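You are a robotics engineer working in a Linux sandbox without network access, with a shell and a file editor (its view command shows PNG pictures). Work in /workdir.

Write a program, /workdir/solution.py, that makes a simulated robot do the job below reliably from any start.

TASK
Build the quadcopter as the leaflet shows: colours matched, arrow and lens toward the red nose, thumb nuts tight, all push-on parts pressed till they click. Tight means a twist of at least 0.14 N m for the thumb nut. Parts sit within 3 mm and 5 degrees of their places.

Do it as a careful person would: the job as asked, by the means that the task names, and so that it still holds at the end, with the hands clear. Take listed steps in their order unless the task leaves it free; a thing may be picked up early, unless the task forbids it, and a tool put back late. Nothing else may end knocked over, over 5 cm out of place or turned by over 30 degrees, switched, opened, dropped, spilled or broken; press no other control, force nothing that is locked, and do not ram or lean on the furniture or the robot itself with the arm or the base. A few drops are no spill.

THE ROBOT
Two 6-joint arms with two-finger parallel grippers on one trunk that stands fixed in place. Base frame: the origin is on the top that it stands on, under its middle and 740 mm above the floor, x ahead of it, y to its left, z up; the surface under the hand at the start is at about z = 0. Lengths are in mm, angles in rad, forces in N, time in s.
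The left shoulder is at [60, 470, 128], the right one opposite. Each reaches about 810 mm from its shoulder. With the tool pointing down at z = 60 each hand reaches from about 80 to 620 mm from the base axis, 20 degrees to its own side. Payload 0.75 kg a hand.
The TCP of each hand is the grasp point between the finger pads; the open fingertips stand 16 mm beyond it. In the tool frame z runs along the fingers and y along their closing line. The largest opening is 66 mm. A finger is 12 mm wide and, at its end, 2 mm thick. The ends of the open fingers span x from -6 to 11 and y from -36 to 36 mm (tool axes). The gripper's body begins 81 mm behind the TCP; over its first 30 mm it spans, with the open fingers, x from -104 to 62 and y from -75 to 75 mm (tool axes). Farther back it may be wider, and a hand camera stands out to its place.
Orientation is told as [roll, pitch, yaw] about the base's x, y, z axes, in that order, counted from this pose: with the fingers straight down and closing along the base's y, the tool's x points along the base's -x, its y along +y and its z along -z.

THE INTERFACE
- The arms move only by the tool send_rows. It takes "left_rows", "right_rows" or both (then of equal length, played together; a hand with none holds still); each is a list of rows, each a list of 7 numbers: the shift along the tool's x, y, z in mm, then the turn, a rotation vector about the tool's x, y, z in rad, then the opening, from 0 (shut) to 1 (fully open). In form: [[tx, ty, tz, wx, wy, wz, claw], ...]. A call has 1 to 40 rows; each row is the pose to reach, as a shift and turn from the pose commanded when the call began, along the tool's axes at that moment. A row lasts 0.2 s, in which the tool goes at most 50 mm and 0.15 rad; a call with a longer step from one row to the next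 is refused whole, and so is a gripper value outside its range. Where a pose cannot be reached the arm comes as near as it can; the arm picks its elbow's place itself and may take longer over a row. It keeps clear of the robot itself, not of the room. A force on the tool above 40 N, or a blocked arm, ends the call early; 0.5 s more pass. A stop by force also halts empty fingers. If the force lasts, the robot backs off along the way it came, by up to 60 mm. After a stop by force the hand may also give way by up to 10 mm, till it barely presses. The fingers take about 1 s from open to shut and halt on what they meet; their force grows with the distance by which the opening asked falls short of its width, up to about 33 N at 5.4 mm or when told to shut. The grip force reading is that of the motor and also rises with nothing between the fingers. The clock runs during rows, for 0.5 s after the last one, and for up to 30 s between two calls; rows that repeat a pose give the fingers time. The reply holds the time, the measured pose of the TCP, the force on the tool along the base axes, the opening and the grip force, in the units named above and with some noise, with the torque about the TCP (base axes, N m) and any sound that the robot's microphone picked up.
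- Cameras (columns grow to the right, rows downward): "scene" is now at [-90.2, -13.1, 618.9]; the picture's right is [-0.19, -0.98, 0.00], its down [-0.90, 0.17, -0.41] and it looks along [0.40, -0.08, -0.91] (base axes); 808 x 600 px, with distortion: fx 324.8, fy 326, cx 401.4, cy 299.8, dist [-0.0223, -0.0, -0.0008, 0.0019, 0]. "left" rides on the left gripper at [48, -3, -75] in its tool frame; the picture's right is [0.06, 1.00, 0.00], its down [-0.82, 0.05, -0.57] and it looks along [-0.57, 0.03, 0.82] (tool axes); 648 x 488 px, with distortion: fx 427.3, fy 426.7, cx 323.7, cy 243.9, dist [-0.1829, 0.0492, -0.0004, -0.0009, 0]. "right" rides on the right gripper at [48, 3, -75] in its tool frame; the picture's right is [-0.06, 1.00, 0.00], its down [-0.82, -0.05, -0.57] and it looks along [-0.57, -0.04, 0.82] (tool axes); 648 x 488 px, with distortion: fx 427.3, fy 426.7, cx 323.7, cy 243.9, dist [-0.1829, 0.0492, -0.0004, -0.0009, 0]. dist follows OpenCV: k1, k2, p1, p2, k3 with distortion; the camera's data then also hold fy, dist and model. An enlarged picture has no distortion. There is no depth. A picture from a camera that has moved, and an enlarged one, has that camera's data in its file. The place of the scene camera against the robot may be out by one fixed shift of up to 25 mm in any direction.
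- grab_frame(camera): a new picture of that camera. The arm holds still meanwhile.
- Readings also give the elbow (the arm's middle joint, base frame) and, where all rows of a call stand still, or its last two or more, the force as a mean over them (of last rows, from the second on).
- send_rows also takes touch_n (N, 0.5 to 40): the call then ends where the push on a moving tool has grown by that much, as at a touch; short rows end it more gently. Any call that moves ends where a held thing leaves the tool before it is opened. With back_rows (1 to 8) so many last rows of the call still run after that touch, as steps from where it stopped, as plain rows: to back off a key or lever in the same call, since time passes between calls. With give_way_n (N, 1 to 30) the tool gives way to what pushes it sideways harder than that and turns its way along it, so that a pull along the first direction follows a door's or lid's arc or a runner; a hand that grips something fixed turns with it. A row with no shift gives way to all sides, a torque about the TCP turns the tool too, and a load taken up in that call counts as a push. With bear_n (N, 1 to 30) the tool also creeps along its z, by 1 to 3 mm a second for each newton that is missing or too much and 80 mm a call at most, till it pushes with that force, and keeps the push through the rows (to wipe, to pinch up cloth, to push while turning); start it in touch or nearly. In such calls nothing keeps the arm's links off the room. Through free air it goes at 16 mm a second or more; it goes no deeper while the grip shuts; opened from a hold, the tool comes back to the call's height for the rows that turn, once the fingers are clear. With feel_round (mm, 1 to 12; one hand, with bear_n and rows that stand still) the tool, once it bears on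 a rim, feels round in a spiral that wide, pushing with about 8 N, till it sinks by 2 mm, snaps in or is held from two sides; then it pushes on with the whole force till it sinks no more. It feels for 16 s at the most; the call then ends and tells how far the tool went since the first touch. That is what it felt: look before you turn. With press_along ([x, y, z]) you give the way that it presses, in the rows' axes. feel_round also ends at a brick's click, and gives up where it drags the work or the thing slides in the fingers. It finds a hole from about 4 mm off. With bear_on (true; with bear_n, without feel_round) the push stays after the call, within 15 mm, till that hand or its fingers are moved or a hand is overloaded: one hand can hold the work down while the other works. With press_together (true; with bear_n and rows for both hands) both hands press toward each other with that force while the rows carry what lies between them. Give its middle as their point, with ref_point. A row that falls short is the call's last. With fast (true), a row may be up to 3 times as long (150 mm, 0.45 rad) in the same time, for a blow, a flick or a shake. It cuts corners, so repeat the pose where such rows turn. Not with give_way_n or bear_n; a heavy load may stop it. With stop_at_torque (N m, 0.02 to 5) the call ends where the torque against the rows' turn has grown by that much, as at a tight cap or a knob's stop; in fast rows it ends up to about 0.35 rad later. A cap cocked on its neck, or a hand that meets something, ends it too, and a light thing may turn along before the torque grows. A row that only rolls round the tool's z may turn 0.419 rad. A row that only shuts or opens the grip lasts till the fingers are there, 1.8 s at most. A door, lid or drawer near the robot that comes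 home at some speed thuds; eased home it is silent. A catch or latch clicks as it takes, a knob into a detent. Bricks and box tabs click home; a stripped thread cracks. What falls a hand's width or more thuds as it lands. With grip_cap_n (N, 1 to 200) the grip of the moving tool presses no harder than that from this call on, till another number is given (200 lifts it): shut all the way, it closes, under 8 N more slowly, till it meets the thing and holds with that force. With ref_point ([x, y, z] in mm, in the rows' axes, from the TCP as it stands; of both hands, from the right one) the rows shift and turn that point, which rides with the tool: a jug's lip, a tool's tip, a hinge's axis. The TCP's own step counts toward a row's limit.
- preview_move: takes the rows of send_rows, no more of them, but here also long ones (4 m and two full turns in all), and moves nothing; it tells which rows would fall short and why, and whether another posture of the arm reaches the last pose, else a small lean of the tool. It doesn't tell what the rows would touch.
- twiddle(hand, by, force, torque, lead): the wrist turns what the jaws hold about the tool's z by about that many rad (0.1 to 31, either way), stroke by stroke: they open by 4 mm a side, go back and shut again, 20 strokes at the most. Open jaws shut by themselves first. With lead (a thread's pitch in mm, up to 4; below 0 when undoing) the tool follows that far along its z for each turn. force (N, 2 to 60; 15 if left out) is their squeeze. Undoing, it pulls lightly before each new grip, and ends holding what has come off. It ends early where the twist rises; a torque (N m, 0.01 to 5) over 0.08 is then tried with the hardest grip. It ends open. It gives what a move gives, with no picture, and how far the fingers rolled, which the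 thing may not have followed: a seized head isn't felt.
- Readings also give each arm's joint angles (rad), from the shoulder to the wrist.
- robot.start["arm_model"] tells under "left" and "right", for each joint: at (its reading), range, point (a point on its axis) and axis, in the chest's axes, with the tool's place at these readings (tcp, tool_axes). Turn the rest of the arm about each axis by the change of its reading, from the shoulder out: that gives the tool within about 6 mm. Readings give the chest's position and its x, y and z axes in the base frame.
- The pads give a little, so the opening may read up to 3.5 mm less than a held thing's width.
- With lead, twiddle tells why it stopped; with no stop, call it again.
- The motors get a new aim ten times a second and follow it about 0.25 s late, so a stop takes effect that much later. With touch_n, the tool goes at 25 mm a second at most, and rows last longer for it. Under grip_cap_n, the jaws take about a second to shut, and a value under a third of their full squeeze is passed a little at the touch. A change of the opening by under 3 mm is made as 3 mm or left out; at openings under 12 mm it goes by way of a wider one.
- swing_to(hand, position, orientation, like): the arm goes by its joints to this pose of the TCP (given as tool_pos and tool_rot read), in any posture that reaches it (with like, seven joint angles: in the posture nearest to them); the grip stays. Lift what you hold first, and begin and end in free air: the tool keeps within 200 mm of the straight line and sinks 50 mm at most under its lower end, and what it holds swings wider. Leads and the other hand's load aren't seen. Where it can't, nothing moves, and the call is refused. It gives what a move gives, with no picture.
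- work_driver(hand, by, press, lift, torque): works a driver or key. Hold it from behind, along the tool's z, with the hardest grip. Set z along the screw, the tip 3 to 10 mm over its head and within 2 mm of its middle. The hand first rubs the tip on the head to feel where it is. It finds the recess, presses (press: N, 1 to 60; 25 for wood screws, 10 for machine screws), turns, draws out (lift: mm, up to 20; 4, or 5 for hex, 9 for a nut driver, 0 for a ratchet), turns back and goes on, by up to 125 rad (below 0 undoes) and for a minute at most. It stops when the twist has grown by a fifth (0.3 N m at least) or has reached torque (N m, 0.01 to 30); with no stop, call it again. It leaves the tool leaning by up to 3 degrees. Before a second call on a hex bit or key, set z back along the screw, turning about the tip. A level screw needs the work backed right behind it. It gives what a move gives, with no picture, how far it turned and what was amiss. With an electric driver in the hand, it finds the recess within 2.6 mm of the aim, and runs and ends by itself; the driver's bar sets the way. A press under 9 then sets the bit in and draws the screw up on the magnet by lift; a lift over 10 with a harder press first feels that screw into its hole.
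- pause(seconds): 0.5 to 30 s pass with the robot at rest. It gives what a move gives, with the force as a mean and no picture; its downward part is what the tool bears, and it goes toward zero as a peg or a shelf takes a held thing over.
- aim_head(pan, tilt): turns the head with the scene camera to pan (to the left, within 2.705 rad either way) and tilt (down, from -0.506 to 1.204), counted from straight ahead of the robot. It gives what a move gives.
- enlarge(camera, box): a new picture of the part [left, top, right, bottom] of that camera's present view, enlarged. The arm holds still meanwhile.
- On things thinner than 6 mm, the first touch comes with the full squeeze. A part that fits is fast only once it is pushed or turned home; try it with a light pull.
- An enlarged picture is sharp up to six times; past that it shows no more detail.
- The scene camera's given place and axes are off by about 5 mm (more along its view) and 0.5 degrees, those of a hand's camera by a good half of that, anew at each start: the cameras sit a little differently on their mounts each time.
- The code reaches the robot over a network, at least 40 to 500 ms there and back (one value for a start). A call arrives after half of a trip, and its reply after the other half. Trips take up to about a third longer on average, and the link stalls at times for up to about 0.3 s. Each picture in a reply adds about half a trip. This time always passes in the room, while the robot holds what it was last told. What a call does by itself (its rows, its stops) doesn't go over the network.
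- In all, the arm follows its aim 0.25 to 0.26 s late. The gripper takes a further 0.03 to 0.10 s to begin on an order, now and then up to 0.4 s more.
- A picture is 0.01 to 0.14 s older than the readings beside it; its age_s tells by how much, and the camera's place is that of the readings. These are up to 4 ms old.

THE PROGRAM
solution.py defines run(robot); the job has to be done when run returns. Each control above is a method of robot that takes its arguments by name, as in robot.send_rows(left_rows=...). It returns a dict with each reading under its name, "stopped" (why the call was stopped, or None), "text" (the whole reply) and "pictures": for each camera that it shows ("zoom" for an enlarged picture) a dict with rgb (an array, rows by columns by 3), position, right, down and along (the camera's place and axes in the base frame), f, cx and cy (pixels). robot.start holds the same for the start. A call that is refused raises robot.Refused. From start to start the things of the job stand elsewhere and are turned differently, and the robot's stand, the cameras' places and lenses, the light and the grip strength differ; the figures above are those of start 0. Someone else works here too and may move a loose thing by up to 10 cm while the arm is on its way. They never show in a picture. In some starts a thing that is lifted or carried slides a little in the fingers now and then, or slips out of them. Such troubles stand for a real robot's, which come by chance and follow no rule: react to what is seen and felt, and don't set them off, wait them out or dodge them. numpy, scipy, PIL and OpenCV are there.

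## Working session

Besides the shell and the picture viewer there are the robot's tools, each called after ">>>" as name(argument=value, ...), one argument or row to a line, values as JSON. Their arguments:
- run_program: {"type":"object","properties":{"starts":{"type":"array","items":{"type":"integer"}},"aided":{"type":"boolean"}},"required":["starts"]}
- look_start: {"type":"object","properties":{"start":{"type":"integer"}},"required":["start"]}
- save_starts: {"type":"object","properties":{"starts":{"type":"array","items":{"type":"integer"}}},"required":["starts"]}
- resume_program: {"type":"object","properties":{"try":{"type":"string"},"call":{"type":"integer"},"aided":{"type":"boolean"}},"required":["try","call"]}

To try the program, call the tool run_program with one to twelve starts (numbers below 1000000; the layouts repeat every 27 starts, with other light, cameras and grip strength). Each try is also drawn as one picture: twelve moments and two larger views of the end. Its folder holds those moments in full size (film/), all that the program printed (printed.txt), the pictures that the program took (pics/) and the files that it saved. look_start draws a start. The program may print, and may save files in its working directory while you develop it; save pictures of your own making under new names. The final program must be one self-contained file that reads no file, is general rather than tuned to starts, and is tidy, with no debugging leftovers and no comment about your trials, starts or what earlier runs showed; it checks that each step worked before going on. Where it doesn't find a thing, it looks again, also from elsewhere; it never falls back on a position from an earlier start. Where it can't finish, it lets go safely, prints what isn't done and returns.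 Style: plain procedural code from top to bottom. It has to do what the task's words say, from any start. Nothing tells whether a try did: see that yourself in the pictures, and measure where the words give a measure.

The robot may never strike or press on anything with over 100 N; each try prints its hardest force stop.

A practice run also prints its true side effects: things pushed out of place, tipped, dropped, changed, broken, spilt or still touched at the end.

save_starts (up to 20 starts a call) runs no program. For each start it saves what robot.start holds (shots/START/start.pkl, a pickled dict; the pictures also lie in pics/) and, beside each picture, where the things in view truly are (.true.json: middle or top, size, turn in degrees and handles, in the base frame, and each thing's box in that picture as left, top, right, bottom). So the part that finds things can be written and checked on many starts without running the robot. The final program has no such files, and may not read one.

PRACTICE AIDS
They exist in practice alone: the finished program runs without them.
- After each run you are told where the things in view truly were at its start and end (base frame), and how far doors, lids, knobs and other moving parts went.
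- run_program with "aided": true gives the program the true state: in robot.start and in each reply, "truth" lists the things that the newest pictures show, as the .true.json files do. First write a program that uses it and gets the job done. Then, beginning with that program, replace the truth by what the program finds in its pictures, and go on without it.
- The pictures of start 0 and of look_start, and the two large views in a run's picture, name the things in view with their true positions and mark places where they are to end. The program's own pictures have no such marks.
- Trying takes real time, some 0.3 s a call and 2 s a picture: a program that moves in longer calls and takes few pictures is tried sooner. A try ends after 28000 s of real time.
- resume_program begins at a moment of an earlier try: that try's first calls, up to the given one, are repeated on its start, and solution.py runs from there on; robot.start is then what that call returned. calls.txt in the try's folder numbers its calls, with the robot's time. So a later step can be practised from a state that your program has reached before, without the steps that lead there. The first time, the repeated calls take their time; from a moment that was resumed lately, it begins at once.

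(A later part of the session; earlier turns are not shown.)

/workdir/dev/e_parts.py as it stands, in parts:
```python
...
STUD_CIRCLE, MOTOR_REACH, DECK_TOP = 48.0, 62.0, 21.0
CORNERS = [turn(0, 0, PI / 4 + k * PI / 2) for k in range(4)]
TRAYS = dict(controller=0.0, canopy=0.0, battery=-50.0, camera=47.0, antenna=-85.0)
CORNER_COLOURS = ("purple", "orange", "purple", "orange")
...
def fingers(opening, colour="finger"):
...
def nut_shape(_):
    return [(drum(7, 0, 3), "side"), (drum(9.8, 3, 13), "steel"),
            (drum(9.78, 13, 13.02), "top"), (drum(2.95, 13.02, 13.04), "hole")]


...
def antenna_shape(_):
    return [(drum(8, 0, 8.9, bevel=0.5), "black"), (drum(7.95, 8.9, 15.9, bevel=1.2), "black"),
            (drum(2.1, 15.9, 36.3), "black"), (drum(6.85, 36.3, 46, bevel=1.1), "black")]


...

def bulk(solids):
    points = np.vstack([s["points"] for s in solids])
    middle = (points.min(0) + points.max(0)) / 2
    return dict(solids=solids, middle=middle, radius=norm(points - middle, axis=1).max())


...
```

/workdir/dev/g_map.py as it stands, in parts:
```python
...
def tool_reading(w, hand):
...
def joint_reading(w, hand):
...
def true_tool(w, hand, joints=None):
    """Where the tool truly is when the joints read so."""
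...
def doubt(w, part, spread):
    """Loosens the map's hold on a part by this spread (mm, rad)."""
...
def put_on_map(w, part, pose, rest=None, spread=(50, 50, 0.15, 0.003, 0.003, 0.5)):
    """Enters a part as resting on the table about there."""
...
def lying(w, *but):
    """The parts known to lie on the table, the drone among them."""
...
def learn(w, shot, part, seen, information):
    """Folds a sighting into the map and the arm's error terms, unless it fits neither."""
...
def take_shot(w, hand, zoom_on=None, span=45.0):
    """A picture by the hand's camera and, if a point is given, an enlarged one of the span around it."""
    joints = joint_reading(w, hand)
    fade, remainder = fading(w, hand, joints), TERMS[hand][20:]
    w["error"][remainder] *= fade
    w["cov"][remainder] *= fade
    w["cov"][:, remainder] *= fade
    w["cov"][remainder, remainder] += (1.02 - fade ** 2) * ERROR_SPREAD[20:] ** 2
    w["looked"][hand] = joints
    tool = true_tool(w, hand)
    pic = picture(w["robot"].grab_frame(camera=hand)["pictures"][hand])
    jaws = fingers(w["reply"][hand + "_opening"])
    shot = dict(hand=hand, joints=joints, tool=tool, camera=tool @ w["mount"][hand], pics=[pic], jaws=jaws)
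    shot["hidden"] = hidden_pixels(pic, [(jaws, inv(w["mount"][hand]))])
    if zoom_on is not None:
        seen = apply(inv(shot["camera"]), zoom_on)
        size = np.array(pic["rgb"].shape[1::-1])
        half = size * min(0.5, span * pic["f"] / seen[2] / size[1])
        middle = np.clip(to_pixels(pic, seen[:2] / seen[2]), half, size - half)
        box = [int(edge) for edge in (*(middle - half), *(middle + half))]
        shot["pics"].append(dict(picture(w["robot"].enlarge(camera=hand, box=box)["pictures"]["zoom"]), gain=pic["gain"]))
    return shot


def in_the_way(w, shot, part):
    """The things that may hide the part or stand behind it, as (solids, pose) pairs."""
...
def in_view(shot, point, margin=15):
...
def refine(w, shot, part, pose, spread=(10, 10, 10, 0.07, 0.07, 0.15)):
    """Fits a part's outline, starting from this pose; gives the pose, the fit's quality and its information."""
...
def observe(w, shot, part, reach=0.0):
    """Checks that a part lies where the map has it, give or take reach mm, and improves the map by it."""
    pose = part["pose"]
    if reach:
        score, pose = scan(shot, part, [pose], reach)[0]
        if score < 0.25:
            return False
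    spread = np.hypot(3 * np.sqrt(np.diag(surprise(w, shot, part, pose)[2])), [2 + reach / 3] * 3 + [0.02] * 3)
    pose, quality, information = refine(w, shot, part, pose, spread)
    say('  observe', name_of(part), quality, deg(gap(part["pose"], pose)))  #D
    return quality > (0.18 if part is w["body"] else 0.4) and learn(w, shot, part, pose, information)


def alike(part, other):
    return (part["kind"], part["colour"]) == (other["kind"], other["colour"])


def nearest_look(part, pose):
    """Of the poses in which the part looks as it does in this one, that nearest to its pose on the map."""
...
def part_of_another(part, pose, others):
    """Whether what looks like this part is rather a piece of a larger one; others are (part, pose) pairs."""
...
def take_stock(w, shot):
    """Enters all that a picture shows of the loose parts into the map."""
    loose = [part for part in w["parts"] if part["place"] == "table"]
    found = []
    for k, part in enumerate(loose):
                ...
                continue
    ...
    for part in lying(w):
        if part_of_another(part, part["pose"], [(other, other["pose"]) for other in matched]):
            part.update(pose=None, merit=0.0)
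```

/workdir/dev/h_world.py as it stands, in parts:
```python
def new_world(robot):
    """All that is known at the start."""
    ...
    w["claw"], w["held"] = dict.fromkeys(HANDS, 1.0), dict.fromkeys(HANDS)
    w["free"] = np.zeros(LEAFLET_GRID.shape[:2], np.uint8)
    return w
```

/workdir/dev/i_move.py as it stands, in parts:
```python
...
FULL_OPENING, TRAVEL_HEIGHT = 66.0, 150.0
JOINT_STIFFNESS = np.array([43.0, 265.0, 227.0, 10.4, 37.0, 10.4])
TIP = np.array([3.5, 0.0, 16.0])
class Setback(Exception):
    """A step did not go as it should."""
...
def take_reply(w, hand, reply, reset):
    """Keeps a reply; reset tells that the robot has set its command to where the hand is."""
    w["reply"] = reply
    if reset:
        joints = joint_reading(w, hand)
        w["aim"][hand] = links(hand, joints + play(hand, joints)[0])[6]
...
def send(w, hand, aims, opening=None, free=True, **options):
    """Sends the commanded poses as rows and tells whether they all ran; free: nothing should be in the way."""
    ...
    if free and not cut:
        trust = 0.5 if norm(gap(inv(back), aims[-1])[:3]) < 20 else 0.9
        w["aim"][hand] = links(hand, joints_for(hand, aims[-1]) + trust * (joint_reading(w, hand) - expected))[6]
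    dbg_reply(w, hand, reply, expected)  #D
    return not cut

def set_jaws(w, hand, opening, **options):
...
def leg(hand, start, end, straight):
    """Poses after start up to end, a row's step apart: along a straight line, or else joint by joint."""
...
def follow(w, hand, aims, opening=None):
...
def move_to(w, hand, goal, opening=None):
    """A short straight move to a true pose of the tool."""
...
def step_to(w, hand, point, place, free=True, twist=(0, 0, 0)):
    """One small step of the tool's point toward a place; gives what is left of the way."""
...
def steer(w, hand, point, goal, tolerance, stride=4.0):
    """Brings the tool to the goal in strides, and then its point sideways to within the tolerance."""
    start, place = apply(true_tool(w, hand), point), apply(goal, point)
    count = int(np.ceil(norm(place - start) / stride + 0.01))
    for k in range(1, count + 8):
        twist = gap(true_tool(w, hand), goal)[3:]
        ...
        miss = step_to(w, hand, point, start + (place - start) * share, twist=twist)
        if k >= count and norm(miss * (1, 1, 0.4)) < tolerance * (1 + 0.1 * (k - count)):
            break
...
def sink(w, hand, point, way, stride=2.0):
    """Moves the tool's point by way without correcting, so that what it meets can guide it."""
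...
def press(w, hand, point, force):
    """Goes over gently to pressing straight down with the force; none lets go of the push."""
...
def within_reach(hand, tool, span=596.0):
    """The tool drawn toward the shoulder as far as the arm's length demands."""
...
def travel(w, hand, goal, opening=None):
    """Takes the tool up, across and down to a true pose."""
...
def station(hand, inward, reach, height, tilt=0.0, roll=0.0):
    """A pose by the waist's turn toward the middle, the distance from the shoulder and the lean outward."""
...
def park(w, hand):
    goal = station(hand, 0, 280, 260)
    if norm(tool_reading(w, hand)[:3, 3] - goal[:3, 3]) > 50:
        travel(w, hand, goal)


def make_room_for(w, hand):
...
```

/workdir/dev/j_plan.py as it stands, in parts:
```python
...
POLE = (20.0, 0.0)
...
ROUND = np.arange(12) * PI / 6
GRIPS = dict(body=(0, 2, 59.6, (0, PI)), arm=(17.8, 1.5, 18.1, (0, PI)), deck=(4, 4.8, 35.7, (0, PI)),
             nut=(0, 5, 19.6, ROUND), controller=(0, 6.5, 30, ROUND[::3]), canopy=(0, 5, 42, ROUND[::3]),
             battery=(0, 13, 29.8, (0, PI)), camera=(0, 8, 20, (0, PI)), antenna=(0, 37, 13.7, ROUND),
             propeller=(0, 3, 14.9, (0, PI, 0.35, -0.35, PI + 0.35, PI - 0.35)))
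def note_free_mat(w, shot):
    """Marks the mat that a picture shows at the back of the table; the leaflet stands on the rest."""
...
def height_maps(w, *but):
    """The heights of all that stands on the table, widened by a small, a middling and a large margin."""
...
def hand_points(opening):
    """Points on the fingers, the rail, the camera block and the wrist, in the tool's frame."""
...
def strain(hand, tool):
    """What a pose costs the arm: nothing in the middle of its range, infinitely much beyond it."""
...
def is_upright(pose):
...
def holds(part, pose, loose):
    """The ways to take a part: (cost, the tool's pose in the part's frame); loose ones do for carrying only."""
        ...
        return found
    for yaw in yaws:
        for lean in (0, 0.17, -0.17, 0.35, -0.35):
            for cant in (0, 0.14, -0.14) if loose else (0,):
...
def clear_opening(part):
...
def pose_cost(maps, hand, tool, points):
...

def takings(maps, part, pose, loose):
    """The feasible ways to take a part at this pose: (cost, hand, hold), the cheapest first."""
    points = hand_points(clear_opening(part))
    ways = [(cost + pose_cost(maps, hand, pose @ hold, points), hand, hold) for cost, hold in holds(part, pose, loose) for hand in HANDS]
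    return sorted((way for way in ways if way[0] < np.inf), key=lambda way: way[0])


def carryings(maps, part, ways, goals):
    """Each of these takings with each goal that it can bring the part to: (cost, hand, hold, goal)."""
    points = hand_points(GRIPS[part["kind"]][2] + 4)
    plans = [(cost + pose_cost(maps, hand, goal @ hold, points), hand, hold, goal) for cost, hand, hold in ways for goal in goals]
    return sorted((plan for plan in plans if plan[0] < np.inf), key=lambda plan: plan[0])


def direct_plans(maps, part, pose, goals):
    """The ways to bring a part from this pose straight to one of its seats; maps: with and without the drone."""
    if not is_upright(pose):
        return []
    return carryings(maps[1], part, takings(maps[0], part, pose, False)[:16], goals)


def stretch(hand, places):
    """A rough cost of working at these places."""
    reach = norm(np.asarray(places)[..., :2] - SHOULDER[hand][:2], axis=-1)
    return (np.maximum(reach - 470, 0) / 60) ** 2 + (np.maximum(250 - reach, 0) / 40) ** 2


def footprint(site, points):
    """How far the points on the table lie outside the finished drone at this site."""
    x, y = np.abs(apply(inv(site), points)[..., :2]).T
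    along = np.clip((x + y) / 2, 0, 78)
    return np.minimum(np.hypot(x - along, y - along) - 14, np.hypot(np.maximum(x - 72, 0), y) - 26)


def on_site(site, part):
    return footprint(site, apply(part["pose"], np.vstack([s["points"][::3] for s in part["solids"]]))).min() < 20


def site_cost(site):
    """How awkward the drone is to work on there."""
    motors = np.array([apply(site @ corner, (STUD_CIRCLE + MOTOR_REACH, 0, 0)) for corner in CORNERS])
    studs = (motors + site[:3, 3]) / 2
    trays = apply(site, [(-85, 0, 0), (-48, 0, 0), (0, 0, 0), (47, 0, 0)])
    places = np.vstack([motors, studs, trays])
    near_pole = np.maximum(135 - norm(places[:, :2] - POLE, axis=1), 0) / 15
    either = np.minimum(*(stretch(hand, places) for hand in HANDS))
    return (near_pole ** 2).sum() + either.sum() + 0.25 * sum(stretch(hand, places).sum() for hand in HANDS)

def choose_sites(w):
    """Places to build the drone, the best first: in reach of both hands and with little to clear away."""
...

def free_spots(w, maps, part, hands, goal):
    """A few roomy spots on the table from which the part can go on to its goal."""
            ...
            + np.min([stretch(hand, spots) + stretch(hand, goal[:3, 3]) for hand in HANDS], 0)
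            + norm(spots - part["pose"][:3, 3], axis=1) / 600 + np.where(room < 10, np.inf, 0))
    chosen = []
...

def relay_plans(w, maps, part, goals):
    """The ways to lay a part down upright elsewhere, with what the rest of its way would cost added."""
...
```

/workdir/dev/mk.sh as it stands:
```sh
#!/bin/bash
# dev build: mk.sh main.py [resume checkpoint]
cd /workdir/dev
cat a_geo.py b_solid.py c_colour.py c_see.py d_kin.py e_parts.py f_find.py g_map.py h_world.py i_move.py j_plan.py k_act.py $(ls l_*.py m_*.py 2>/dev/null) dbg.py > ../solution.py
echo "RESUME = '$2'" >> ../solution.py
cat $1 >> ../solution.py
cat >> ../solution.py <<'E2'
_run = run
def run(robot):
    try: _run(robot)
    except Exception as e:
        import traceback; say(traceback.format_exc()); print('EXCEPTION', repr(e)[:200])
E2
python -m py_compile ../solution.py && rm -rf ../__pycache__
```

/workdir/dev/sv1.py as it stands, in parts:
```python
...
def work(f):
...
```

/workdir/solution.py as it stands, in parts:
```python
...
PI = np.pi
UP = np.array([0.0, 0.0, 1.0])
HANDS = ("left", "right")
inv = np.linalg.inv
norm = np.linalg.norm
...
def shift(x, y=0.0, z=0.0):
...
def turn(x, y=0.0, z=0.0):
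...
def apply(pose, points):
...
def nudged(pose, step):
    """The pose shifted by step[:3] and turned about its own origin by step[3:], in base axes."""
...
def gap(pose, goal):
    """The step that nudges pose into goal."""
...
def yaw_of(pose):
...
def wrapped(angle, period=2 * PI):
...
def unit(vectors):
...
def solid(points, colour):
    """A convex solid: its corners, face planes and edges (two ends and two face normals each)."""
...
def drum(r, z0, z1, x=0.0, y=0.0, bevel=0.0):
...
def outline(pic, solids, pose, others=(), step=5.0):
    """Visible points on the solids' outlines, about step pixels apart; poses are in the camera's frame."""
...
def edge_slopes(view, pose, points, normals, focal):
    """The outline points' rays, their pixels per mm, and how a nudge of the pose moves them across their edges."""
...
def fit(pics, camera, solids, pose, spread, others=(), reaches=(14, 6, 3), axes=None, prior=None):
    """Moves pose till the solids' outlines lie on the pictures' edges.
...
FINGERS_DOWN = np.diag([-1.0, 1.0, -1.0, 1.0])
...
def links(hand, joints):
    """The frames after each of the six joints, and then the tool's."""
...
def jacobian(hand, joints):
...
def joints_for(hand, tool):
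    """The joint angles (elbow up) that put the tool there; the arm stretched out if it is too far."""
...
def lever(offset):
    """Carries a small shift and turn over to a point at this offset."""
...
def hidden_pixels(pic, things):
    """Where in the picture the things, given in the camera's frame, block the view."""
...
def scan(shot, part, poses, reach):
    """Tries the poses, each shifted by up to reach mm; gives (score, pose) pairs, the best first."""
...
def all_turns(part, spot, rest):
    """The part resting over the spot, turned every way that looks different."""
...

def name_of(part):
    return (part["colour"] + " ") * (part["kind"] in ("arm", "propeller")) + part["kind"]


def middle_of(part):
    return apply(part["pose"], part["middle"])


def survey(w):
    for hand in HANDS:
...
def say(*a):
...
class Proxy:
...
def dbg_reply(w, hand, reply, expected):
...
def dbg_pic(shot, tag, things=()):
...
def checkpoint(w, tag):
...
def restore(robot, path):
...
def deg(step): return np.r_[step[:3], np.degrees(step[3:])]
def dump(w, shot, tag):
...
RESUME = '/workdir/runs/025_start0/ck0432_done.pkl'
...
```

```bash
cd /workdir/dev
python - <<'E'
def sub(f,a,b):
    s=open(f).read(); assert s.count(a)==1,(f,a,s.count(a)); open(f,'w').write(s.replace(a,b))
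sub('e_parts.py','drum(9.8, 3, 13), "steel"','drum(9.75, 3, 13), "steel"')
sub('e_parts.py','(drum(9.78, 13, 13.02), "top"), (drum(2.95,','(drum(9.63, 13, 13.02), "top"), (drum(2.9,')
sub('e_parts.py','drum(8, 0, 8.9, bevel=0.5), "black"), (drum(7.95,','drum(7.93, 0, 8.9, bevel=0.5), "black"), (drum(7.93,')
sub('e_parts.py','drum(6.85, 36.3','drum(6.83, 36.3')
# ---- map
sub('g_map.py','''    shot["hidden"] = hidden_pixels(pic, [(jaws, inv(w["mount"][hand]))])
''','''    back, held = inv(w["mount"][hand]), w["held"][hand]
    shot["hidden"] = hidden_pixels(pic, [(jaws, back)] + ([(held["solids"], back @ held["grip"])] if held else []))
''')
sub('g_map.py','(0.18 if part is w["body"] else 0.4)','(0.22 if part is w["body"] else 0.35)')
sub('g_map.py','''def alike(part, other):''','''def best_match(w, shot, part, poses, reach):
    """Of these poses, each shifted by up to reach mm, the one that looks most like the part: merit, pose, information."""
    results, matches = scan(shot, part, poses, reach), []
    for k, (score, pose) in enumerate(results):
        if len(matches) < 4 and score > 0.8 * results[0][0] and all(norm(gap(pose, other)[3:]) > 0.5 for _, other in results[:k]):
            closer = [nudged(pose, np.r_[0, 0, 0, 0, 0, yaw]) for yaw in (-0.13, -0.065, 0, 0.065, 0.13)]
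            score, pose = scan(shot, part, closer, 0.15 * part["radius"] + 2)[0]
            pose, quality, information = refine(w, shot, part, pose)
            matches.append((score * quality, pose, information))
    say('  match', name_of(part), [(round(m[0], 2), int(np.degrees(yaw_of(m[1])))) for m in matches])  #D
    return max(matches, key=lambda match: match[0], default=(0.0, None, None))


def alike(part, other):''')
sub('g_map.py','''    loose = [part for part in w["parts"] if part["place"] == "table"]
''','''    loose = [part for part in w["parts"] if part["place"] == "table" and not part.get("built")]
''')
sub('g_map.py','''        if part_of_another(part, part["pose"], [(other, other["pose"]) for other in matched]):''','''        if part_of_another(part, part["pose"], [(other, other["pose"]) for other in matched]) and not part.get("built"):''')
sub('h_world.py','''    w["free"] =''','''    w["site"], w["snaps"] = None, 0
    w["free"] =''')
# ---- moves
sub('i_move.py','''    w["reply"] = reply
    if reset:''','''    w["reply"] = reply
    w["snaps"] += "snap" in reply["text"]
    if reset:''')
sub('i_move.py','''        trust = 0.5 if norm(gap(inv(back), aims[-1])[:3]) < 20 else 0.9
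        w["aim"][hand] = links(hand, joints_for(hand, aims[-1]) + trust * (joint_reading(w, hand) - expected))[6]
    dbg_reply(w, hand, reply, expected)  #D
''','''        off = joint_reading(w, hand) - expected
        trust = 0.9 if norm(gap(inv(back), aims[-1])[:3]) > 20 else 0.5 / max(1, norm(jacobian(hand, expected)[:3] @ off) / 2.5)
        w["aim"][hand] = links(hand, joints_for(hand, aims[-1]) + trust * off)[6]
    dbg_reply(w, hand, reply, expected)  #D
    if w["held"][hand] and w["claw"][hand] == 0 and ("left the tool" in reply["text"] or reply[hand + "_opening"] < 3):
        raise Setback(f"the {name_of(w['held'][hand])} slipped out of the fingers")
''')
sub('i_move.py','''    count = int(np.ceil(norm(place - start) / stride + 0.01))
''','''    count, held_up = int(np.ceil(norm(place - start) / stride + 0.01)), 0
''')
sub('i_move.py','''        if k >= count and norm(miss''','''        held_up = held_up + 1 if miss[2] < -2.2 else 0
        if held_up > 2 or miss[2] < -7:
            raise Setback(f"the {hand} hand is held up")
        if k >= count and norm(miss''')
sub('i_move.py','''    if norm(tool_reading(w, hand)[:3, 3] - goal[:3, 3]) > 50:
        travel(w, hand, goal)
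''','''    if tool_reading(w, hand)[2, 3] > 230 and norm(tool_reading(w, hand)[:3, 3] - goal[:3, 3]) > 50:
        follow(w, hand, leg(hand, w["aim"][hand], goal, False))
    elif norm(tool_reading(w, hand)[:3, 3] - goal[:3, 3]) > 50:
        travel(w, hand, goal)
''')
sub('e_parts.py','''def bulk(solids):''','''def name_of(part):
    return (part["colour"] + " ") * (part["kind"] in ("arm", "propeller")) + part["kind"]


def middle_of(part):
    return apply(part["pose"], part["middle"])


def bulk(solids):''')
# ---- planning
s=open('j_plan.py').read()
s=s.replace("battery=(0, 13, 29.8,","battery=(0, 13, 30,")
i,j=s.index('def takings'),s.index('def stretch')
s=s[:i]+'''def takings(maps, part, pose, loose):
    """The feasible ways to take a part at this pose: (cost, hand, hold), the cheapest first."""
    points, ways = hand_points(clear_opening(part)), []
    for cost, hold in holds(part, pose, loose):
        for hand in HANDS:
            tried = sum(hand == other and norm(gap(hold, failed)[3:]) < 0.1 for other, failed in part["failed"])
            ways.append((cost + 2 * tried + pose_cost(maps, hand, pose @ hold, points), hand, hold))
    return sorted((way for way in ways if way[0] < np.inf), key=lambda way: way[0])


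def carryings(maps, part, ways, goals):
    """Each of these takings with each goal that it can bring the part to: (cost, hand, hold, goal)."""
    points = hand_points(GRIPS[part["kind"]][2] + 5)
    plans = [(cost + pose_cost(maps, hand, goal @ hold, points), hand, hold, goal) for cost, hand, hold in ways for goal in goals]
    return sorted((plan for plan in plans if plan[0] < np.inf), key=lambda plan: plan[0])


def direct_plans(maps, part, pose, goals):
    """The ways to bring a part from this pose straight to one of its seats."""
    return carryings(maps, part, takings(maps, part, pose, False)[:16], goals) if is_upright(pose) else []


def least_cost(maps, part, goals):
    """What it costs at best to put the part on its seat, if it could be held in any way."""
    plans = carryings(maps, part, [(cost, hand, hold) for cost, hold in holds(part, np.eye(4), False) for hand in HANDS], goals[:4])
    return plans[0][0] if plans else np.inf


def seats(kind, corner):
    """The poses in the body's frame that a part of this kind may end in."""
    if kind in TRAYS:
        seat = shift(TRAYS[kind], 0, DECK_TOP)
    elif kind == "deck":
        seat = shift(0, 0, DECK_TOP - 4)
    else:
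        x, z = dict(arm=(0, 8), nut=(0, DECK_TOP), propeller=(MOTOR_REACH, 36.2))[kind]
        seat = CORNERS[corner] @ shift(STUD_CIRCLE + x, 0, z)
    yaws = dict(nut=ROUND, antenna=ROUND, propeller=ROUND, canopy=ROUND[::3], battery=(0, PI)).get(kind, (0,))
    return [seat @ turn(0, 0, yaw) for yaw in yaws]


'''+s[j:]
s=s.replace('''    for yaw in yaws:
        for lean in (0, 0.17, -0.17, 0.35, -0.35):''','''    for yaw in yaws:
        for lean in (0, 0.17, -0.17, 0.35, -0.35) if loose or part["kind"] != "nut" else (0,):''')
s=s.replace('''    studs = (motors + site[:3, 3]) / 2
    trays = apply(site, [(-85, 0, 0), (-48, 0, 0), (0, 0, 0), (47, 0, 0)])
    places = np.vstack([motors, studs, trays])
    near_pole = np.maximum(135 - norm(places[:, :2] - POLE, axis=1), 0) / 15
''','''    studs = np.array([apply(site @ corner, (STUD_CIRCLE, 0, 0)) for corner in CORNERS])
    places = np.vstack([motors, studs, apply(site, [(x, 0, 0) for x in set(TRAYS.values())])])
    near_pole = np.maximum(np.repeat([135, 170, 135], 4) - norm(places[:, :2] - POLE, axis=1), 0) / 15
''')
i,j=s.index('def choose_sites'),s.index('def free_spots')
s=s[:i]+'''def choose_site(w):
    """The place to build the drone: in reach of both hands and with little to clear away."""
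    sites = [w["body"]["pose"]] + [shift(x, y) @ turn(0, 0, yaw) for x in range(190, 261, 14) for y in range(-45, 46, 15)
                                   for yaw in np.arange(24) * PI / 12]
    costs = np.array([site_cost(site) for site in sites]) - 1.5 * (np.arange(len(sites)) == 0)
    return sites[min(np.argsort(costs)[:200],
                     key=lambda k: costs[k] + 1.2 * sum(on_site(sites[k], part) for part in lying(w, w["body"])))]


'''+s[j:]
s=s.replace('''+ norm(spots - part["pose"][:3, 3], axis=1) / 600''','''+ norm(spots - start, axis=1) / 600''').replace("def free_spots(w, maps, part, hands, goal):","def free_spots(w, maps, part, start, hands, goal):")
i=s.index('def relay_plans')
s=s[:i]+'''def layings(part, spot):
    """The part standing upright on the spot, turned various ways."""
    rest = part["upright"] if part["kind"] != "antenna" else np.eye(4)
    return [shift(spot) @ turn(0, 0, yaw) @ rest for yaw in np.arange(8) * PI / 4]


def relay_plans(w, maps, part, goals):
    """The ways to lay a part down upright elsewhere, with what the rest of its way would cost added."""
    ways, plans = takings(maps, part, part["pose"], True)[:10], []
    for spot in free_spots(w, maps, part, part["pose"][:3, 3], {hand for _, hand, _ in ways}, goals[0]) if ways else []:
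        for pose in layings(part, spot):
            first = carryings(maps, part, ways, [pose])
            second = direct_plans(maps, part, pose, goals) if first else []
            if first:
                plans.append((first[0][0] + (second[0][0] if second else 40), *first[0][1:]))
    return sorted(plans, key=lambda plan: plan[0])


'''
open('j_plan.py','w').write(s)
E
cat > k_act.py <<'E'
# ---------------------------------------------------------------- looking for parts

# waist's turn toward the middle, distance from the shoulder, lean outward
LOOKOUTS = [(-0.26, 420, 0.61), (0.44, 420, 0.61), (1.08, 430, 0.61), (1.36, 270, 0.61), (0.61, 260, 0.52), (-0.17, 260, 0.52)]


def missing(w):
    return [part for part in w["parts"] if part["place"] == "table" and part["pose"] is None]


def lose(part, where):
    """Takes a part off the map, to be looked for from there outward."""
    part.update(place="table", pose=None, merit=0.0, last=where)


def find_drone(w, shot):
    """Looks for the partly built drone around its last place."""
    body = w["body"]
    merit, pose, information = best_match(w, shot, body, all_turns(body, body["last"], body["upright"]), 140)
    if merit > 0.14:
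        put_on_map(w, body, pose)
        learn(w, shot, body, pose, information)


def look_out(w, hand, goal):
    make_room_for(w, hand)
    if tool_reading(w, hand)[2, 3] < 230:
        park(w, hand)
    follow(w, hand, leg(hand, w["aim"][hand], goal, False), FULL_OPENING)
    shot = take_shot(w, hand)
    if w["body"].get("built") and w["body"]["pose"] is None:
        find_drone(w, shot)
    if not w["body"].get("built") or w["body"]["pose"] is not None:
        take_stock(w, shot)
    dbg_pic(shot, 'lookout', [(p["solids"], p["pose"]) for p in lying(w)])  #D
    return shot


def lookouts(w):
    return [(hand, station(hand, inward, reach, 330, tilt, 2.9)) for hand in HANDS for inward, reach, tilt in LOOKOUTS
            if not w["held"][hand]]


def survey(w):
    for hand, goal in lookouts(w):
        note_free_mat(w, look_out(w, hand, goal))


def search(w, part):
    """Looks for a part that is not on the map, first near its last place."""
    near = part.get("last", np.array([250.0, 0, 0]))
    for hand, goal in sorted(lookouts(w), key=lambda lookout: norm(lookout[1][:2, 3] - near[:2])):
        look_out(w, hand, nudged(goal, np.r_[np.random.uniform(-25, 25, 2), 0, 0, 0, 0]))
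        if part["pose"] is not None:
            return
    raise Setback(f"the {name_of(part)} is nowhere to be seen")


def look_at(w, hand, part):
    return take_shot(w, hand, middle_of(part), part["radius"] + 14)


def confirm(w, shot, part):
    """Makes sure from nearby that a part lies as the map has it; else corrects the map and gives up the move."""
    where = middle_of(part)
    if part.get("built") or part["pose"][2, 3] > part["rest"][2, 3] + 3:
        merit, pose = 1.0, part["pose"]
    else:
        merit, pose, information = best_match(w, shot, part, all_turns(part, where, part["rest"]), 25)
    if merit > 0.15:
        pose = nearest_look(part, pose) if is_upright(pose) else pose
        if norm(apply(pose, part["middle"]) - where) > 14 or abs(wrapped(yaw_of(pose @ inv(part["pose"])))) > 0.3:
            put_on_map(w, part, pose, part["rest"])
            learn(w, shot, part, pose, information)
            raise Setback(f"the {name_of(part)} lies otherwise than it did")
        doubt(w, part, [3, 3, 0, 0, 0, 0.05])
        if observe(w, shot, part, 15):
            return
    lose(part, where)
    if part is not w["body"]:
        take_stock(w, shot)
    raise Setback(f"the {name_of(part)} is not where it was")


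# ---------------------------------------------------------------- handling

def squared(part, grip):
    """The grip as the flat fingers allow it: the gripped faces parallel to them and midway between them."""
    x, z = GRIPS[part["kind"]][:2]
    across = grip[:3, :3] @ part["across"]
    pinch = apply(grip, (x, 0, z))
    return shift(pinch * (1, 0, 1)) @ turn(np.cross(across, (0, 1, 0))) @ shift(-pinch) @ grip


def fit_grip(w, shot, part):
    """Measures how the held part sits in the fingers, also if it has slid or tipped there."""
    others, results = in_the_way(w, shot, part), []
    spread = [4, 0.3, 4, 0.005, 0.12, 0.08 if part["kind"] == "propeller" else 0.005]
    for slide, tip in [(0, 0)] + [(slide, tip) for slide in (0, 5, 10) for tip in (0, 0.2, -0.2, 0.5, -0.5)][1:]:
        pose = shot["tool"] @ shift(TIP) @ turn(0, tip, 0) @ shift(slide * UP - TIP) @ squared(part, part["grip"])
        found = fit(shot["pics"][:1], shot["camera"], part["solids"], pose, spread, others, (20, 10, 5), shot["tool"])[0]
        found, quality, count, _ = fit(shot["pics"], shot["camera"], part["solids"], found, spread, others, (8, 4), shot["tool"], pose)
        results.append((quality * min(1, count / 20), inv(shot["tool"]) @ found))
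        if results[0][0] > 0.45:
            break
    quality, grip = max(results, key=lambda result: result[0])
    say('grip', name_of(part), 'q', quality, len(results), 'change', deg(gap(part["grip"], grip)), 'open', w["reply"][shot["hand"] + "_opening"])  #D
    if quality < 0.3:
        dump(w, shot, 'badgrip')  #D
        raise Setback(f"the {name_of(part)} is not made out in the fingers")
    part["grip"] = grip


def gripping(w, hand, kind):
    return -4.5 < w["reply"][hand + "_opening"] - GRIPS[kind][2] < 2.5


def pick(w, hand, part, hold):
    """Takes a part and lifts it."""
    make_room_for(w, hand)
    part["failed"].append((hand, hold))
    travel(w, hand, within_reach(hand, part["pose"] @ hold @ shift(0, 0, -75)), FULL_OPENING)
    shot = look_at(w, hand, part)
    dbg_pic(shot, 'look1', [(part["solids"], part["pose"])])  #D
    confirm(w, shot, part)
    for other in lying(w, part):
        if norm(middle_of(other) - middle_of(part)) < 130 and in_view(shot, middle_of(other)):
            observe(w, shot, other, 0 if other is w["body"] else 10)
    clear = 8 + min(16 - apply(inv(hold), part["solids"][0]["points"])[:, 2].min(), 22) if is_upright(part["pose"]) else 22
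    move_to(w, hand, part["pose"] @ hold @ shift(0, 0, -clear - 14), clear_opening(part))
    move_to(w, hand, part["pose"] @ hold @ shift(0, 0, -clear))
    shot = look_at(w, hand, part)
    dbg_pic(shot, 'look2', [(part["solids"], part["pose"])])  #D
    if not observe(w, shot, part):
        raise Setback(f"the {name_of(part)} is not where it was")
    steer(w, hand, TIP, part["pose"] @ hold, 0.9, 5)
    set_jaws(w, hand, 0)
    say('closed', w["reply"][hand + "_opening"], w["reply"][hand + "_grasp_force"], deg(gap(true_tool(w, hand), part["pose"] @ hold)))  #D
    if not gripping(w, hand, part["kind"]):
        raise Setback(f"the fingers missed the {name_of(part)}")
    tool = true_tool(w, hand)
    part["across"] = unit(hold[:3, 1] * (1, 1, 0))
    part["grip"] = squared(part, inv(tool) @ part["pose"])
    part.update(pose=None, place="hand")
    w["held"][hand] = part
    move_to(w, hand, within_reach(hand, shift(0, 0, 45) @ tool))
    shot = take_shot(w, hand, apply(true_tool(w, hand) @ part["grip"], part["middle"]), part["radius"] + 8)
    dbg_pic(shot, 'held', [(part["solids"], shot["tool"] @ part["grip"])])  #D
    fit_grip(w, shot, part)


def let_go(w, hand, rise):
    """Opens the fingers a little and draws them back."""
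    w["held"][hand] = None
    if w["claw"][hand] == 0:
        set_jaws(w, hand, w["reply"][hand + "_opening"] + 8)
    tool = true_tool(w, hand)
    sink(w, hand, TIP, -25 * tool[:3, 2], 5)
    move_to(w, hand, within_reach(hand, tool @ shift(0, 0, -rise)))


def set_down(w, hand, part, goal):
    """Lays the held part on the table and looks how it has come to lie."""
    travel(w, hand, within_reach(hand, shift(0, 0, 35) @ goal @ inv(part["grip"])))
    fit_grip(w, take_shot(w, hand), part)
    tool = goal @ inv(part["grip"])
    move_to(w, hand, shift(0, 0, 12) @ tool)
    point = apply(part["grip"], part["middle"])
    steer(w, hand, point, shift(0, 0, 4) @ tool, 3, 8)
    sink(w, hand, point, -7 * UP)
    part.update(place="table", failed=[])
    put_on_map(w, part, true_tool(w, hand) @ part["grip"], shift(-goal[:3, 3] * (1, 1, 0)) @ goal, (5, 5, 0.15, 0.003, 0.003, 0.1))
    let_go(w, hand, 80 if part.get("built") else 55)
    shot = look_at(w, hand, part)
    dbg_pic(shot, 'down', [(part["solids"], part["pose"])])  #D
    confirm(w, shot, part)


def carry(w, part, plans):
    """Lays a part elsewhere on the table by the best of the plans."""
    if not plans:
        raise Setback(f"no way is found to move the {name_of(part)}")
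    _, hand, hold, goal = plans[0]
    say('===== carry', name_of(part), round(plans[0][0], 1), hand, middle_of(part), goal[:2, 3])  #D
    pick(w, hand, part, hold)
    set_down(w, hand, part, goal)


E
cat > l_fit.py <<'E'
# ---------------------------------------------------------------- fitting parts to the drone

# per kind: how far above its seat it first meets the drone, and below what height it has gone on
ENTRY = dict(arm=(20.8, 1.8), deck=(11.8, 1.8), nut=(7.8, 4.6), controller=(4, 2.4), canopy=(13.2, 2.6), battery=(10, 3.5),
             camera=(4, 2.4), antenna=(8.4, 3.5), propeller=(8, 3.5))
DRONE_HEIGHT = 68.0
BESIDE = [(0, 0), (0, 0), (0, 0.9), (0, -0.9), (1, 0), (-1, 0), (0.9, 1.3), (-0.9, -1.3), (-0.9, 1.3), (0.9, -1.3)]


def fitted(w, *but):
    return [part for part in w["parts"] if part["place"] == "drone" and not any(part is other for other in but)]


def on_seat(w, kind, corner):
    return next((part for part in fitted(w) if (part["kind"], part["corner"]) == (kind, corner)), None)


def base_of(w, part):
    """The part that carries this one's seat, if that is not the body."""
    if part["kind"] == "propeller":
        return on_seat(w, "arm", part["corner"])
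    return on_seat(w, "deck", None) if part["kind"] in TRAYS else None


def rebuild_drone(w):
    """Makes the body's model that of the drone as far as it is built."""
    solids = [solid(apply(part["seat"], s["points"]), s["colour"]) for part in fitted(w) for s in part["solids"]]
    w["body"].update(bulk(w["body"]["bare"] + solids), built=bool(solids))


def fit_on_drone(w, shot, part, spread, reaches=(8, 4)):
    """Measures where a part sits on the drone; gives that and the fit's quality."""
    body = w["body"]
    others = [(body["bare"], body["pose"]), *((other["solids"], body["pose"] @ other["seat"]) for other in fitted(w, part)),
              *in_the_way(w, shot, body)]
    pose = body["pose"] @ part["seat"]
    found = fit(shot["pics"][:1], shot["camera"], part["solids"], pose, spread, others, reaches)[0]
    found, quality, count, _ = fit(shot["pics"], shot["camera"], part["solids"], found, spread, others, (6, 4), prior=pose)
    return inv(body["pose"]) @ found, quality * min(1, count / 20)


def settle(w, part, seat):
    """Notes where a part sits within the play of its holes."""
    off = inv(part["ideal"]) @ seat
    slack = 0.8 if part["kind"] in ("arm", "deck") else 1.5
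    part["seat"] = part["ideal"] @ shift(np.clip(off[:3, 3], -slack, slack) * (1, 1, 0)) @ turn(0, 0, yaw_of(off))
    rebuild_drone(w)


def watch_drone(w, shot):
    """Finds the drone near its place on the map, or else takes it off the map."""
    body = w["body"]
    for reach in (0, 8, 25):
        if observe(w, shot, body, reach):
            return
        doubt(w, body, [4, 4, 0, 0, 0, 0.06])
    dump(w, shot, 'nodrone')  #D
    lose(body, middle_of(body))
    raise Setback("the drone is not where it was")


def target_of(w, part, base_seat=None):
    """Where the part has to go, given how the part that carries it sits."""
    base = base_of(w, part)
    if base is None:
        return w["body"]["pose"] @ part["ideal"]
    return w["body"]["pose"] @ (base["seat"] if base_seat is None else base_seat) @ inv(base["ideal"]) @ part["ideal"]


def sight_seat(w, hand, part, close=True):
    """Looks at the held part and its seat in one picture; gives the seat's pose."""
    between = (target_of(w, part)[:3, 3] + apply(true_tool(w, hand) @ part["grip"], part["middle"])) / 2
    shot = take_shot(w, hand, between if close else None, part["radius"] + 22)
    fit_grip(w, shot, part)
    before = inv(shot["camera"]) @ target_of(w, part)  #D
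    watch_drone(w, shot)
    base, seat = base_of(w, part), None
    if base is not None:
        seat, quality = fit_on_drone(w, shot, base, [0.6, 0.6, 0.3, 0.004, 0.004, 0.02], (6, 3))
        say('base', quality, deg(gap(base["seat"], seat)))  #D
        seat = seat if quality > 0.25 else base["seat"]
        settle(w, base, seat)
    say('seat moved', deg(gap(shot["camera"] @ before, target_of(w, part, seat))))  #D
    dbg_pic(shot, 'seat', [(w["body"]["solids"], w["body"]["pose"]), (part["solids"], shot["tool"] @ part["grip"])])  #D
    return target_of(w, part, seat)


def vantage(w, hand, part, target):
    """A pose above and near the seat from which the camera sees enough of the drone past the held part."""
    body, pic, tool, choices = w["body"], w["lens"][hand], target @ inv(part["grip"]), []
    rise = max(DRONE_HEIGHT + 14 - target[2, 3], 30)
    for x, y in np.mgrid[-70:71:35, -70:71:35].reshape(2, -1).T:
        pose = within_reach(hand, shift(x, y, rise) @ tool, 585)
        view = inv(pose @ w["mount"][hand])
        hiding = [(fingers(GRIPS[part["kind"]][2]), view @ pose), (part["solids"], view @ pose @ part["grip"])]
        rim = outline(pic, body["solids"], view @ body["pose"], hiding, 12)
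        slopes = edge_slopes(view, body["pose"], rim["points"], rim["normals"], pic["f"])[2]
        cov = inv(slopes.T @ slopes + np.diag(1 / np.square([5, 5, 5, 0.01, 0.01, 0.1])))
        across = lever(target[:3, 3] - body["pose"][:3, 3])[:2]
        near_pole = norm(apply(pose, hand_points(40))[:, :2] - POLE, axis=1).min() < 55
        choices.append((np.sqrt(np.trace(across @ cov @ across.T)) + 0.002 * np.hypot(x, y)
                        + 0.3 * min(strain(hand, pose), 20) + 5 * near_pole, pose))
    return min(choices, key=lambda choice: choice[0])[1]


def line_up(w, hand, part):
    """Brings the held part to just over its seat; gives the seat's pose."""
    mouth = ENTRY[part["kind"]][0]
    over = vantage(w, hand, part, target_of(w, part))
    travel(w, hand, over)
    target = sight_seat(w, hand, part, close=False)
    tool = target @ inv(part["grip"])
    if pose_cost(height_maps(w), hand, tool, hand_points(GRIPS[part["kind"]][2])) > part["cost"] + 25:
        raise Setback(f"the {name_of(part)} cannot reach its seat as it is held")
    move_to(w, hand, within_reach(hand, shift(0, 0, over[2, 3] - tool[2, 3]) @ tool))
    move_to(w, hand, shift(0, 0, mouth + 11) @ tool)
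    target = sight_seat(w, hand, part)
    steer(w, hand, part["grip"][:3, 3], shift(0, 0, mouth + 2.5) @ target @ inv(part["grip"]), 0.5, 3)
    say('at mouth', deg(gap(shift(0, 0, mouth + 2.5) @ target, true_tool(w, hand) @ part["grip"])))  #D
    return target


def height_over(w, hand, part, target):
    return (true_tool(w, hand) @ part["grip"])[2, 3] - target[2, 3]


def lower(w, hand, part, target):
    """Lowers the part step by step till it is held up; gives its height over the seat."""
    point = part["grip"][:3, 3]
    height = wanted = height_over(w, hand, part, target)
    while wanted > -3:
        wanted -= 1.7
        step_to(w, hand, point, target[:3, 3] + wanted * UP, free=wanted > ENTRY[part["kind"]][0] + 0.5)
        height = height_over(w, hand, part, target)
        say('   lower', wanted, deg(gap(target, true_tool(w, hand) @ part["grip"])))  #D
        if height - wanted > 2.6:
            press(w, hand, point, 4)
            before, height = height, height_over(w, hand, part, target)
            say('   nudge', deg(gap(target, true_tool(w, hand) @ part["grip"])))  #D
            if before - height < 0.8:
                break
            wanted = height
    return height


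def slide_on(w, hand, part, target):
    """Lowers the part onto its seat; where it is held up, it lifts it and tries beside. Gives the seat's pose."""
    mouth, enough = ENTRY[part["kind"]]
    for attempt, (x, y) in enumerate(BESIDE):
        if attempt:
            step_to(w, hand, part["grip"][:3, 3], (true_tool(w, hand) @ part["grip"])[:3, 3] + 2.5 * UP, free=False)
            if attempt % 2:
                doubt(w, w["body"], [1.5, 1.5, 0, 0, 0, 0.02])
                target = sight_seat(w, hand, part)
            free = min(height + 2.5, mouth + 2.5)
            steer(w, hand, part["grip"][:3, 3], target @ shift(x, y, free) @ inv(part["grip"]), 0.7, 3)
        height = lower(w, hand, part, target @ shift(x, y))
        say('ATTEMPT', name_of(part), attempt, 'height', height)  #D
        if height < enough:
            return target
    raise Setback(f"the {name_of(part)} does not go onto its seat")


def push_home(w, hand, point, forces, give):
    """Presses harder and harder till a snap is heard or the hand has sunk by give mm; tells whether it snapped."""
    snaps, start = w["snaps"], apply(true_tool(w, hand), point)[2]
    for force in forces:
        ran = press(w, hand, point, force)
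        say('   pressed', force, apply(true_tool(w, hand), point)[2] - start, w["reply"][hand + "_wrist_force"])  #D
        if not ran or w["snaps"] > snaps or apply(true_tool(w, hand), point)[2] < start - give:
            break
    press(w, hand, point, 0)
    return w["snaps"] > snaps


def check_seat(w, hand, part):
    """Looks whether a part sits on its seat; if it doesn't, it counts as loose again."""
    body = w["body"]
    doubt(w, body, [1.5, 1.5, 0, 0, 0, 0.02])
    shot = take_shot(w, hand, apply(body["pose"] @ part["seat"], part["middle"]), part["radius"] + 14)
    dbg_pic(shot, 'check', [(body["solids"], body["pose"])])  #D
    watch_drone(w, shot)
    yaw = 0.3 if part["kind"] == "propeller" else 0.05
    seat, quality = fit_on_drone(w, shot, part, [1, 1, 3, 0.05, 0.05, yaw], (14, 6))
    off = gap(part["seat"], seat)
    say('CHECK', name_of(part), part["fast"], 'q', quality, 'off seat', deg(off))  #D
    if part["fast"] or quality > 0.3 and norm(off[:3]) < 3 and norm(off[3:5]) < 0.07:
        settle(w, part, fit_on_drone(w, shot, part, [0.4, 0.4, 0.1, 0.002, 0.002, yaw / 2])[0])
        return
    dump(w, shot, 'unseated')  #D
    lose(part, apply(body["pose"] @ seat, part["middle"]))
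    rebuild_drone(w)
    if quality > 0.3:
        put_on_map(w, part, body["pose"] @ seat, spread=(2, 2, 2, 0.05, 0.05, 0.05))
        part["pose"] = body["pose"] @ seat
    raise Setback(f"the {name_of(part)} does not sit right")


def hover_over(w, part, height, opening, yaws):
    """Brings an empty hand over a part on the drone, with its fingertips at this height over the part's foot."""
    maps, points = height_maps(w), hand_points(opening)
    tools = [w["body"]["pose"] @ part["seat"] @ shift(0, 0, height) @ turn(0, 0, yaw) @ FINGERS_DOWN @ shift(-TIP) for yaw in yaws]
    cost, hand, tool = min(((pose_cost(maps, hand, tool, points), hand, tool) for hand in HANDS for tool in tools),
                           key=lambda way: way[0])
    if cost == np.inf:
        raise Setback(f"the {name_of(part)} on the drone is out of reach")
    make_room_for(w, hand)
    hold = inv(w["body"]["pose"]) @ tool
    travel(w, hand, shift(0, 0, 50) @ tool, FULL_OPENING)
    check_seat(w, hand, part)
    move_to(w, hand, shift(0, 0, 12) @ w["body"]["pose"] @ hold, opening)
    steer(w, hand, TIP, w["body"]["pose"] @ hold, 0.7, 4)
    return hand


def press_from_above(w, part):
    """Presses a part home with the fingertips on its top."""
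    top = max(s["points"][:, 2].max() for s in part["solids"])
    hand = hover_over(w, part, top + 2.5, 5, ROUND)
    sink(w, hand, TIP, -4.5 * UP, 1.5)
    part["fast"] = push_home(w, hand, TIP, (6, 12, 17, 22, 26, 30), 6)
    let_go(w, hand, 45)
    check_seat(w, hand, part)
    if not part["fast"]:
        raise Setback(f"the {name_of(part)} does not click")


E
cat > l_nut.py <<'E'
# ---------------------------------------------------------------- turning the nuts

ROLL_END, NUT_OPENING = 2.85, 25.0


def roll(w, hand, angle, rate=0.4, **options):
    """Rolls the hand about the middle of its fingertips."""
    start, count = w["aim"][hand], int(abs(angle) / rate) + 1
    aims = [start @ shift(TIP) @ turn(0, 0, angle * k / count) @ shift(-TIP) for k in range(1, count + 1)]
    return send(w, hand, aims + aims[-1:] * 2, free=False, **options)


def grip_nut_anew(w, hand, nut):
    """With the open fingers over the nut: rolls back and takes it, with the fingers beside the battery tray's wall."""
    body = w["body"]
    across, now = yaw_of(inv(body["pose"]) @ true_tool(w, hand) @ FINGERS_DOWN), joint_reading(w, hand)[5]
    angles = np.linspace(-ROLL_END, PI - ROLL_END, 60) - now
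    roll(w, hand, angles[(np.abs(np.cos(across - angles)) < 0.2) | (nut["seat"][0, 3] > 0)][0])
    doubt(w, body, [2, 2, 0, 0, 0, 0.05])
    shot = take_shot(w, hand)
    y = yaw_of(body["pose"])  #D
    dbg_pic(shot, 'nut', [(body['solids'], body['pose'])])  #D
    watch_drone(w, shot)
    seat, quality = fit_on_drone(w, shot, nut, [0.6, 0.6, 1, 0.003, 0.003, 0.01])
    say('drone turned', np.degrees(yaw_of(body['pose']) - y), 'nut', quality, seat[:3, 3] - nut["ideal"][:3, 3])  #D
    if quality < 0.25:
        check_seat(w, hand, nut)
    nut["seat"][2, 3] = np.clip(seat[2, 3], DECK_TOP, DECK_TOP + 4)
    rebuild_drone(w)
    tips = apply(body["pose"], (*seat[:2, 3], DECK_TOP + 8))
    steer(w, hand, TIP, shift(tips) @ turn(0, 0, yaw_of(true_tool(w, hand) @ FINGERS_DOWN)) @ FINGERS_DOWN @ shift(-TIP), 0.7, 5)
    set_jaws(w, hand, 0)


def twist_on(w, hand):
    """The twist that the hand puts on the nut, from the torque reading and from how far the wrist trails."""
    lag = wrapped(joints_for(hand, w["aim"][hand])[5] - joint_reading(w, hand)[5])
    say('      twist', w["reply"][hand + "_ft_torque"][2], JOINT_STIFFNESS[5] * lag, 'j6', joint_reading(w, hand)[5], 'tip z', apply(true_tool(w, hand), TIP)[2] - DECK_TOP)  #D
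    return (w["reply"][hand + "_ft_torque"][2] + JOINT_STIFFNESS[5] * lag) / 2


def stroke(w, hand):
    """One stroke on the nut while pressing the drone to the mat; gives the twist if the nut came up tight."""
    twists, brisk = [], True
    while joint_reading(w, hand)[5] < ROLL_END - 0.1 and gripping(w, hand, "nut"):
        left = ROLL_END - joint_reading(w, hand)[5]
        if brisk:
            press(w, hand, TIP, 7)
            if not roll(w, hand, left, 0.25, stop_at_torque=0.14):
                press(w, hand, TIP, 9)
            twist_on(w, hand)  #D
            twists, brisk = [], False
            continue
        roll(w, hand, min(0.1, left))
        twists.append(twist_on(w, hand))
        if len(twists) > 1 and (min(twists[-2:]) > 0.27 or len(twists) > 11 or twists[-1] < max(twists) - 0.13):
            roll(w, hand, -twists[-1] / JOINT_STIFFNESS[5])
            return np.mean(sorted(twists)[-3:]) if min(twists[-2:]) < 0.27 else min(twists[-2:])
        brisk = len(twists) > 1 and max(twists) < 0.13
    return 0.0


def screw_down(w, hand, nut):
    """Runs the nut in the fingers down its stud till it is tight."""
    for count in range(24):
        twist = stroke(w, hand)
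        say('STROKE', count, 'twist', twist)  #D
        press(w, hand, TIP, 0)
        set_jaws(w, hand, NUT_OPENING)
        if twist > 0.21:
            nut.update(fast=True, seat=nut["ideal"].copy())
            rebuild_drone(w)
            return
        sink(w, hand, TIP, 9 * UP, 5)
        grip_nut_anew(w, hand, nut)
    raise Setback("a nut does not get tight")


E
cat > m_main.py <<'E'
# ---------------------------------------------------------------- the job

STEPS = ([("arm", corner) for corner in range(4)] + [("deck", None)] + [("nut", corner) for corner in range(4)]
         + [(kind, None) for kind in ("controller", "canopy", "battery", "camera", "antenna")]
         + [("propeller", corner) for corner in range(4)])
SETBACKS_PER_STEP = 8


def suits(part, kind, corner):
    return part["kind"] == kind and (kind not in ("arm", "propeller") or part["colour"] == CORNER_COLOURS[corner])


def goals_of(w, part):
    """Where a loose part is to go in the end."""
    step = next(step for step in STEPS if suits(part, *step) and on_seat(w, *step) is None)
    return [w["site"] @ seat for seat in seats(*step)]


def lay_aside(w, part):
    carry(w, part, relay_plans(w, height_maps(w, part), part, goals_of(w, part)))


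def prepare_site(w):
    """Has the body stand where both hands can work on it, with nothing else in the way."""
    body = w["body"]
    if body["pose"] is None:
        search(w, body)
    if w["site"] is None or site_cost(body["pose"]) > site_cost(w["site"]) + 6:
        w["site"] = choose_site(w)
        say('site', w["site"][:2, 3], np.degrees(yaw_of(w["site"])), site_cost(w["site"]), site_cost(body["pose"]))  #D
        for part in lying(w, body):
            if part["pose"] is not None and on_site(w["site"], part):
                lay_aside(w, part)
        if norm(w["site"] - body["pose"]) > 5:
            maps = height_maps(w, body)
            carry(w, body, carryings(maps, body, takings(maps, body, body["pose"], True), [w["site"]]))


def fetch(w, kind, corner):
    """Takes a part for this step so that it can go straight to its seat; gives the hand and the part."""
    for _ in range(6):
        loose = [part for part in w["parts"] if part["place"] == "table" and suits(part, kind, corner)]
        if all(part["pose"] is None for part in loose):
            search(w, loose[0])
        blocking = [part for part in lying(w, w["body"]) if on_site(w["body"]["pose"], part) and not suits(part, kind, corner)]
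        if blocking:
            lay_aside(w, blocking[0])
            continue
        goals, options = [w["body"]["pose"] @ seat for seat in seats(kind, corner)], []
        for part in [part for part in loose if part["pose"] is not None]:
            maps = height_maps(w, part)
            plans = direct_plans(maps, part, part["pose"], goals)
            options.append((plans[0] if plans else (np.inf,), part, maps))
        plan, part, maps = min(options, key=lambda option: option[0][0] - 20 * on_site(w["body"]["pose"], option[1]))
        if plan[0] > least_cost(maps, part, goals) + 4 or plan[0] == np.inf:
            detours = relay_plans(w, maps, part, goals)
            if plan[0] == np.inf or detours and detours[0][0] + 3 < plan[0]:
                carry(w, part, detours)
                continue
        cost, hand, hold, goal = plan
        say('===== fetch', name_of(part), corner, round(cost, 1), hand, 'lean', np.degrees(np.arccos(-hold[2, 2])), middle_of(part))  #D
        part.update(corner=corner, cost=cost, ideal=inv(w["body"]["pose"]) @ goal, fast=False)
        pick(w, hand, part, hold)
        return hand, part
    raise Setback(f"no way is found to bring the {kind} to its seat")


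def put_on(w, kind, corner):
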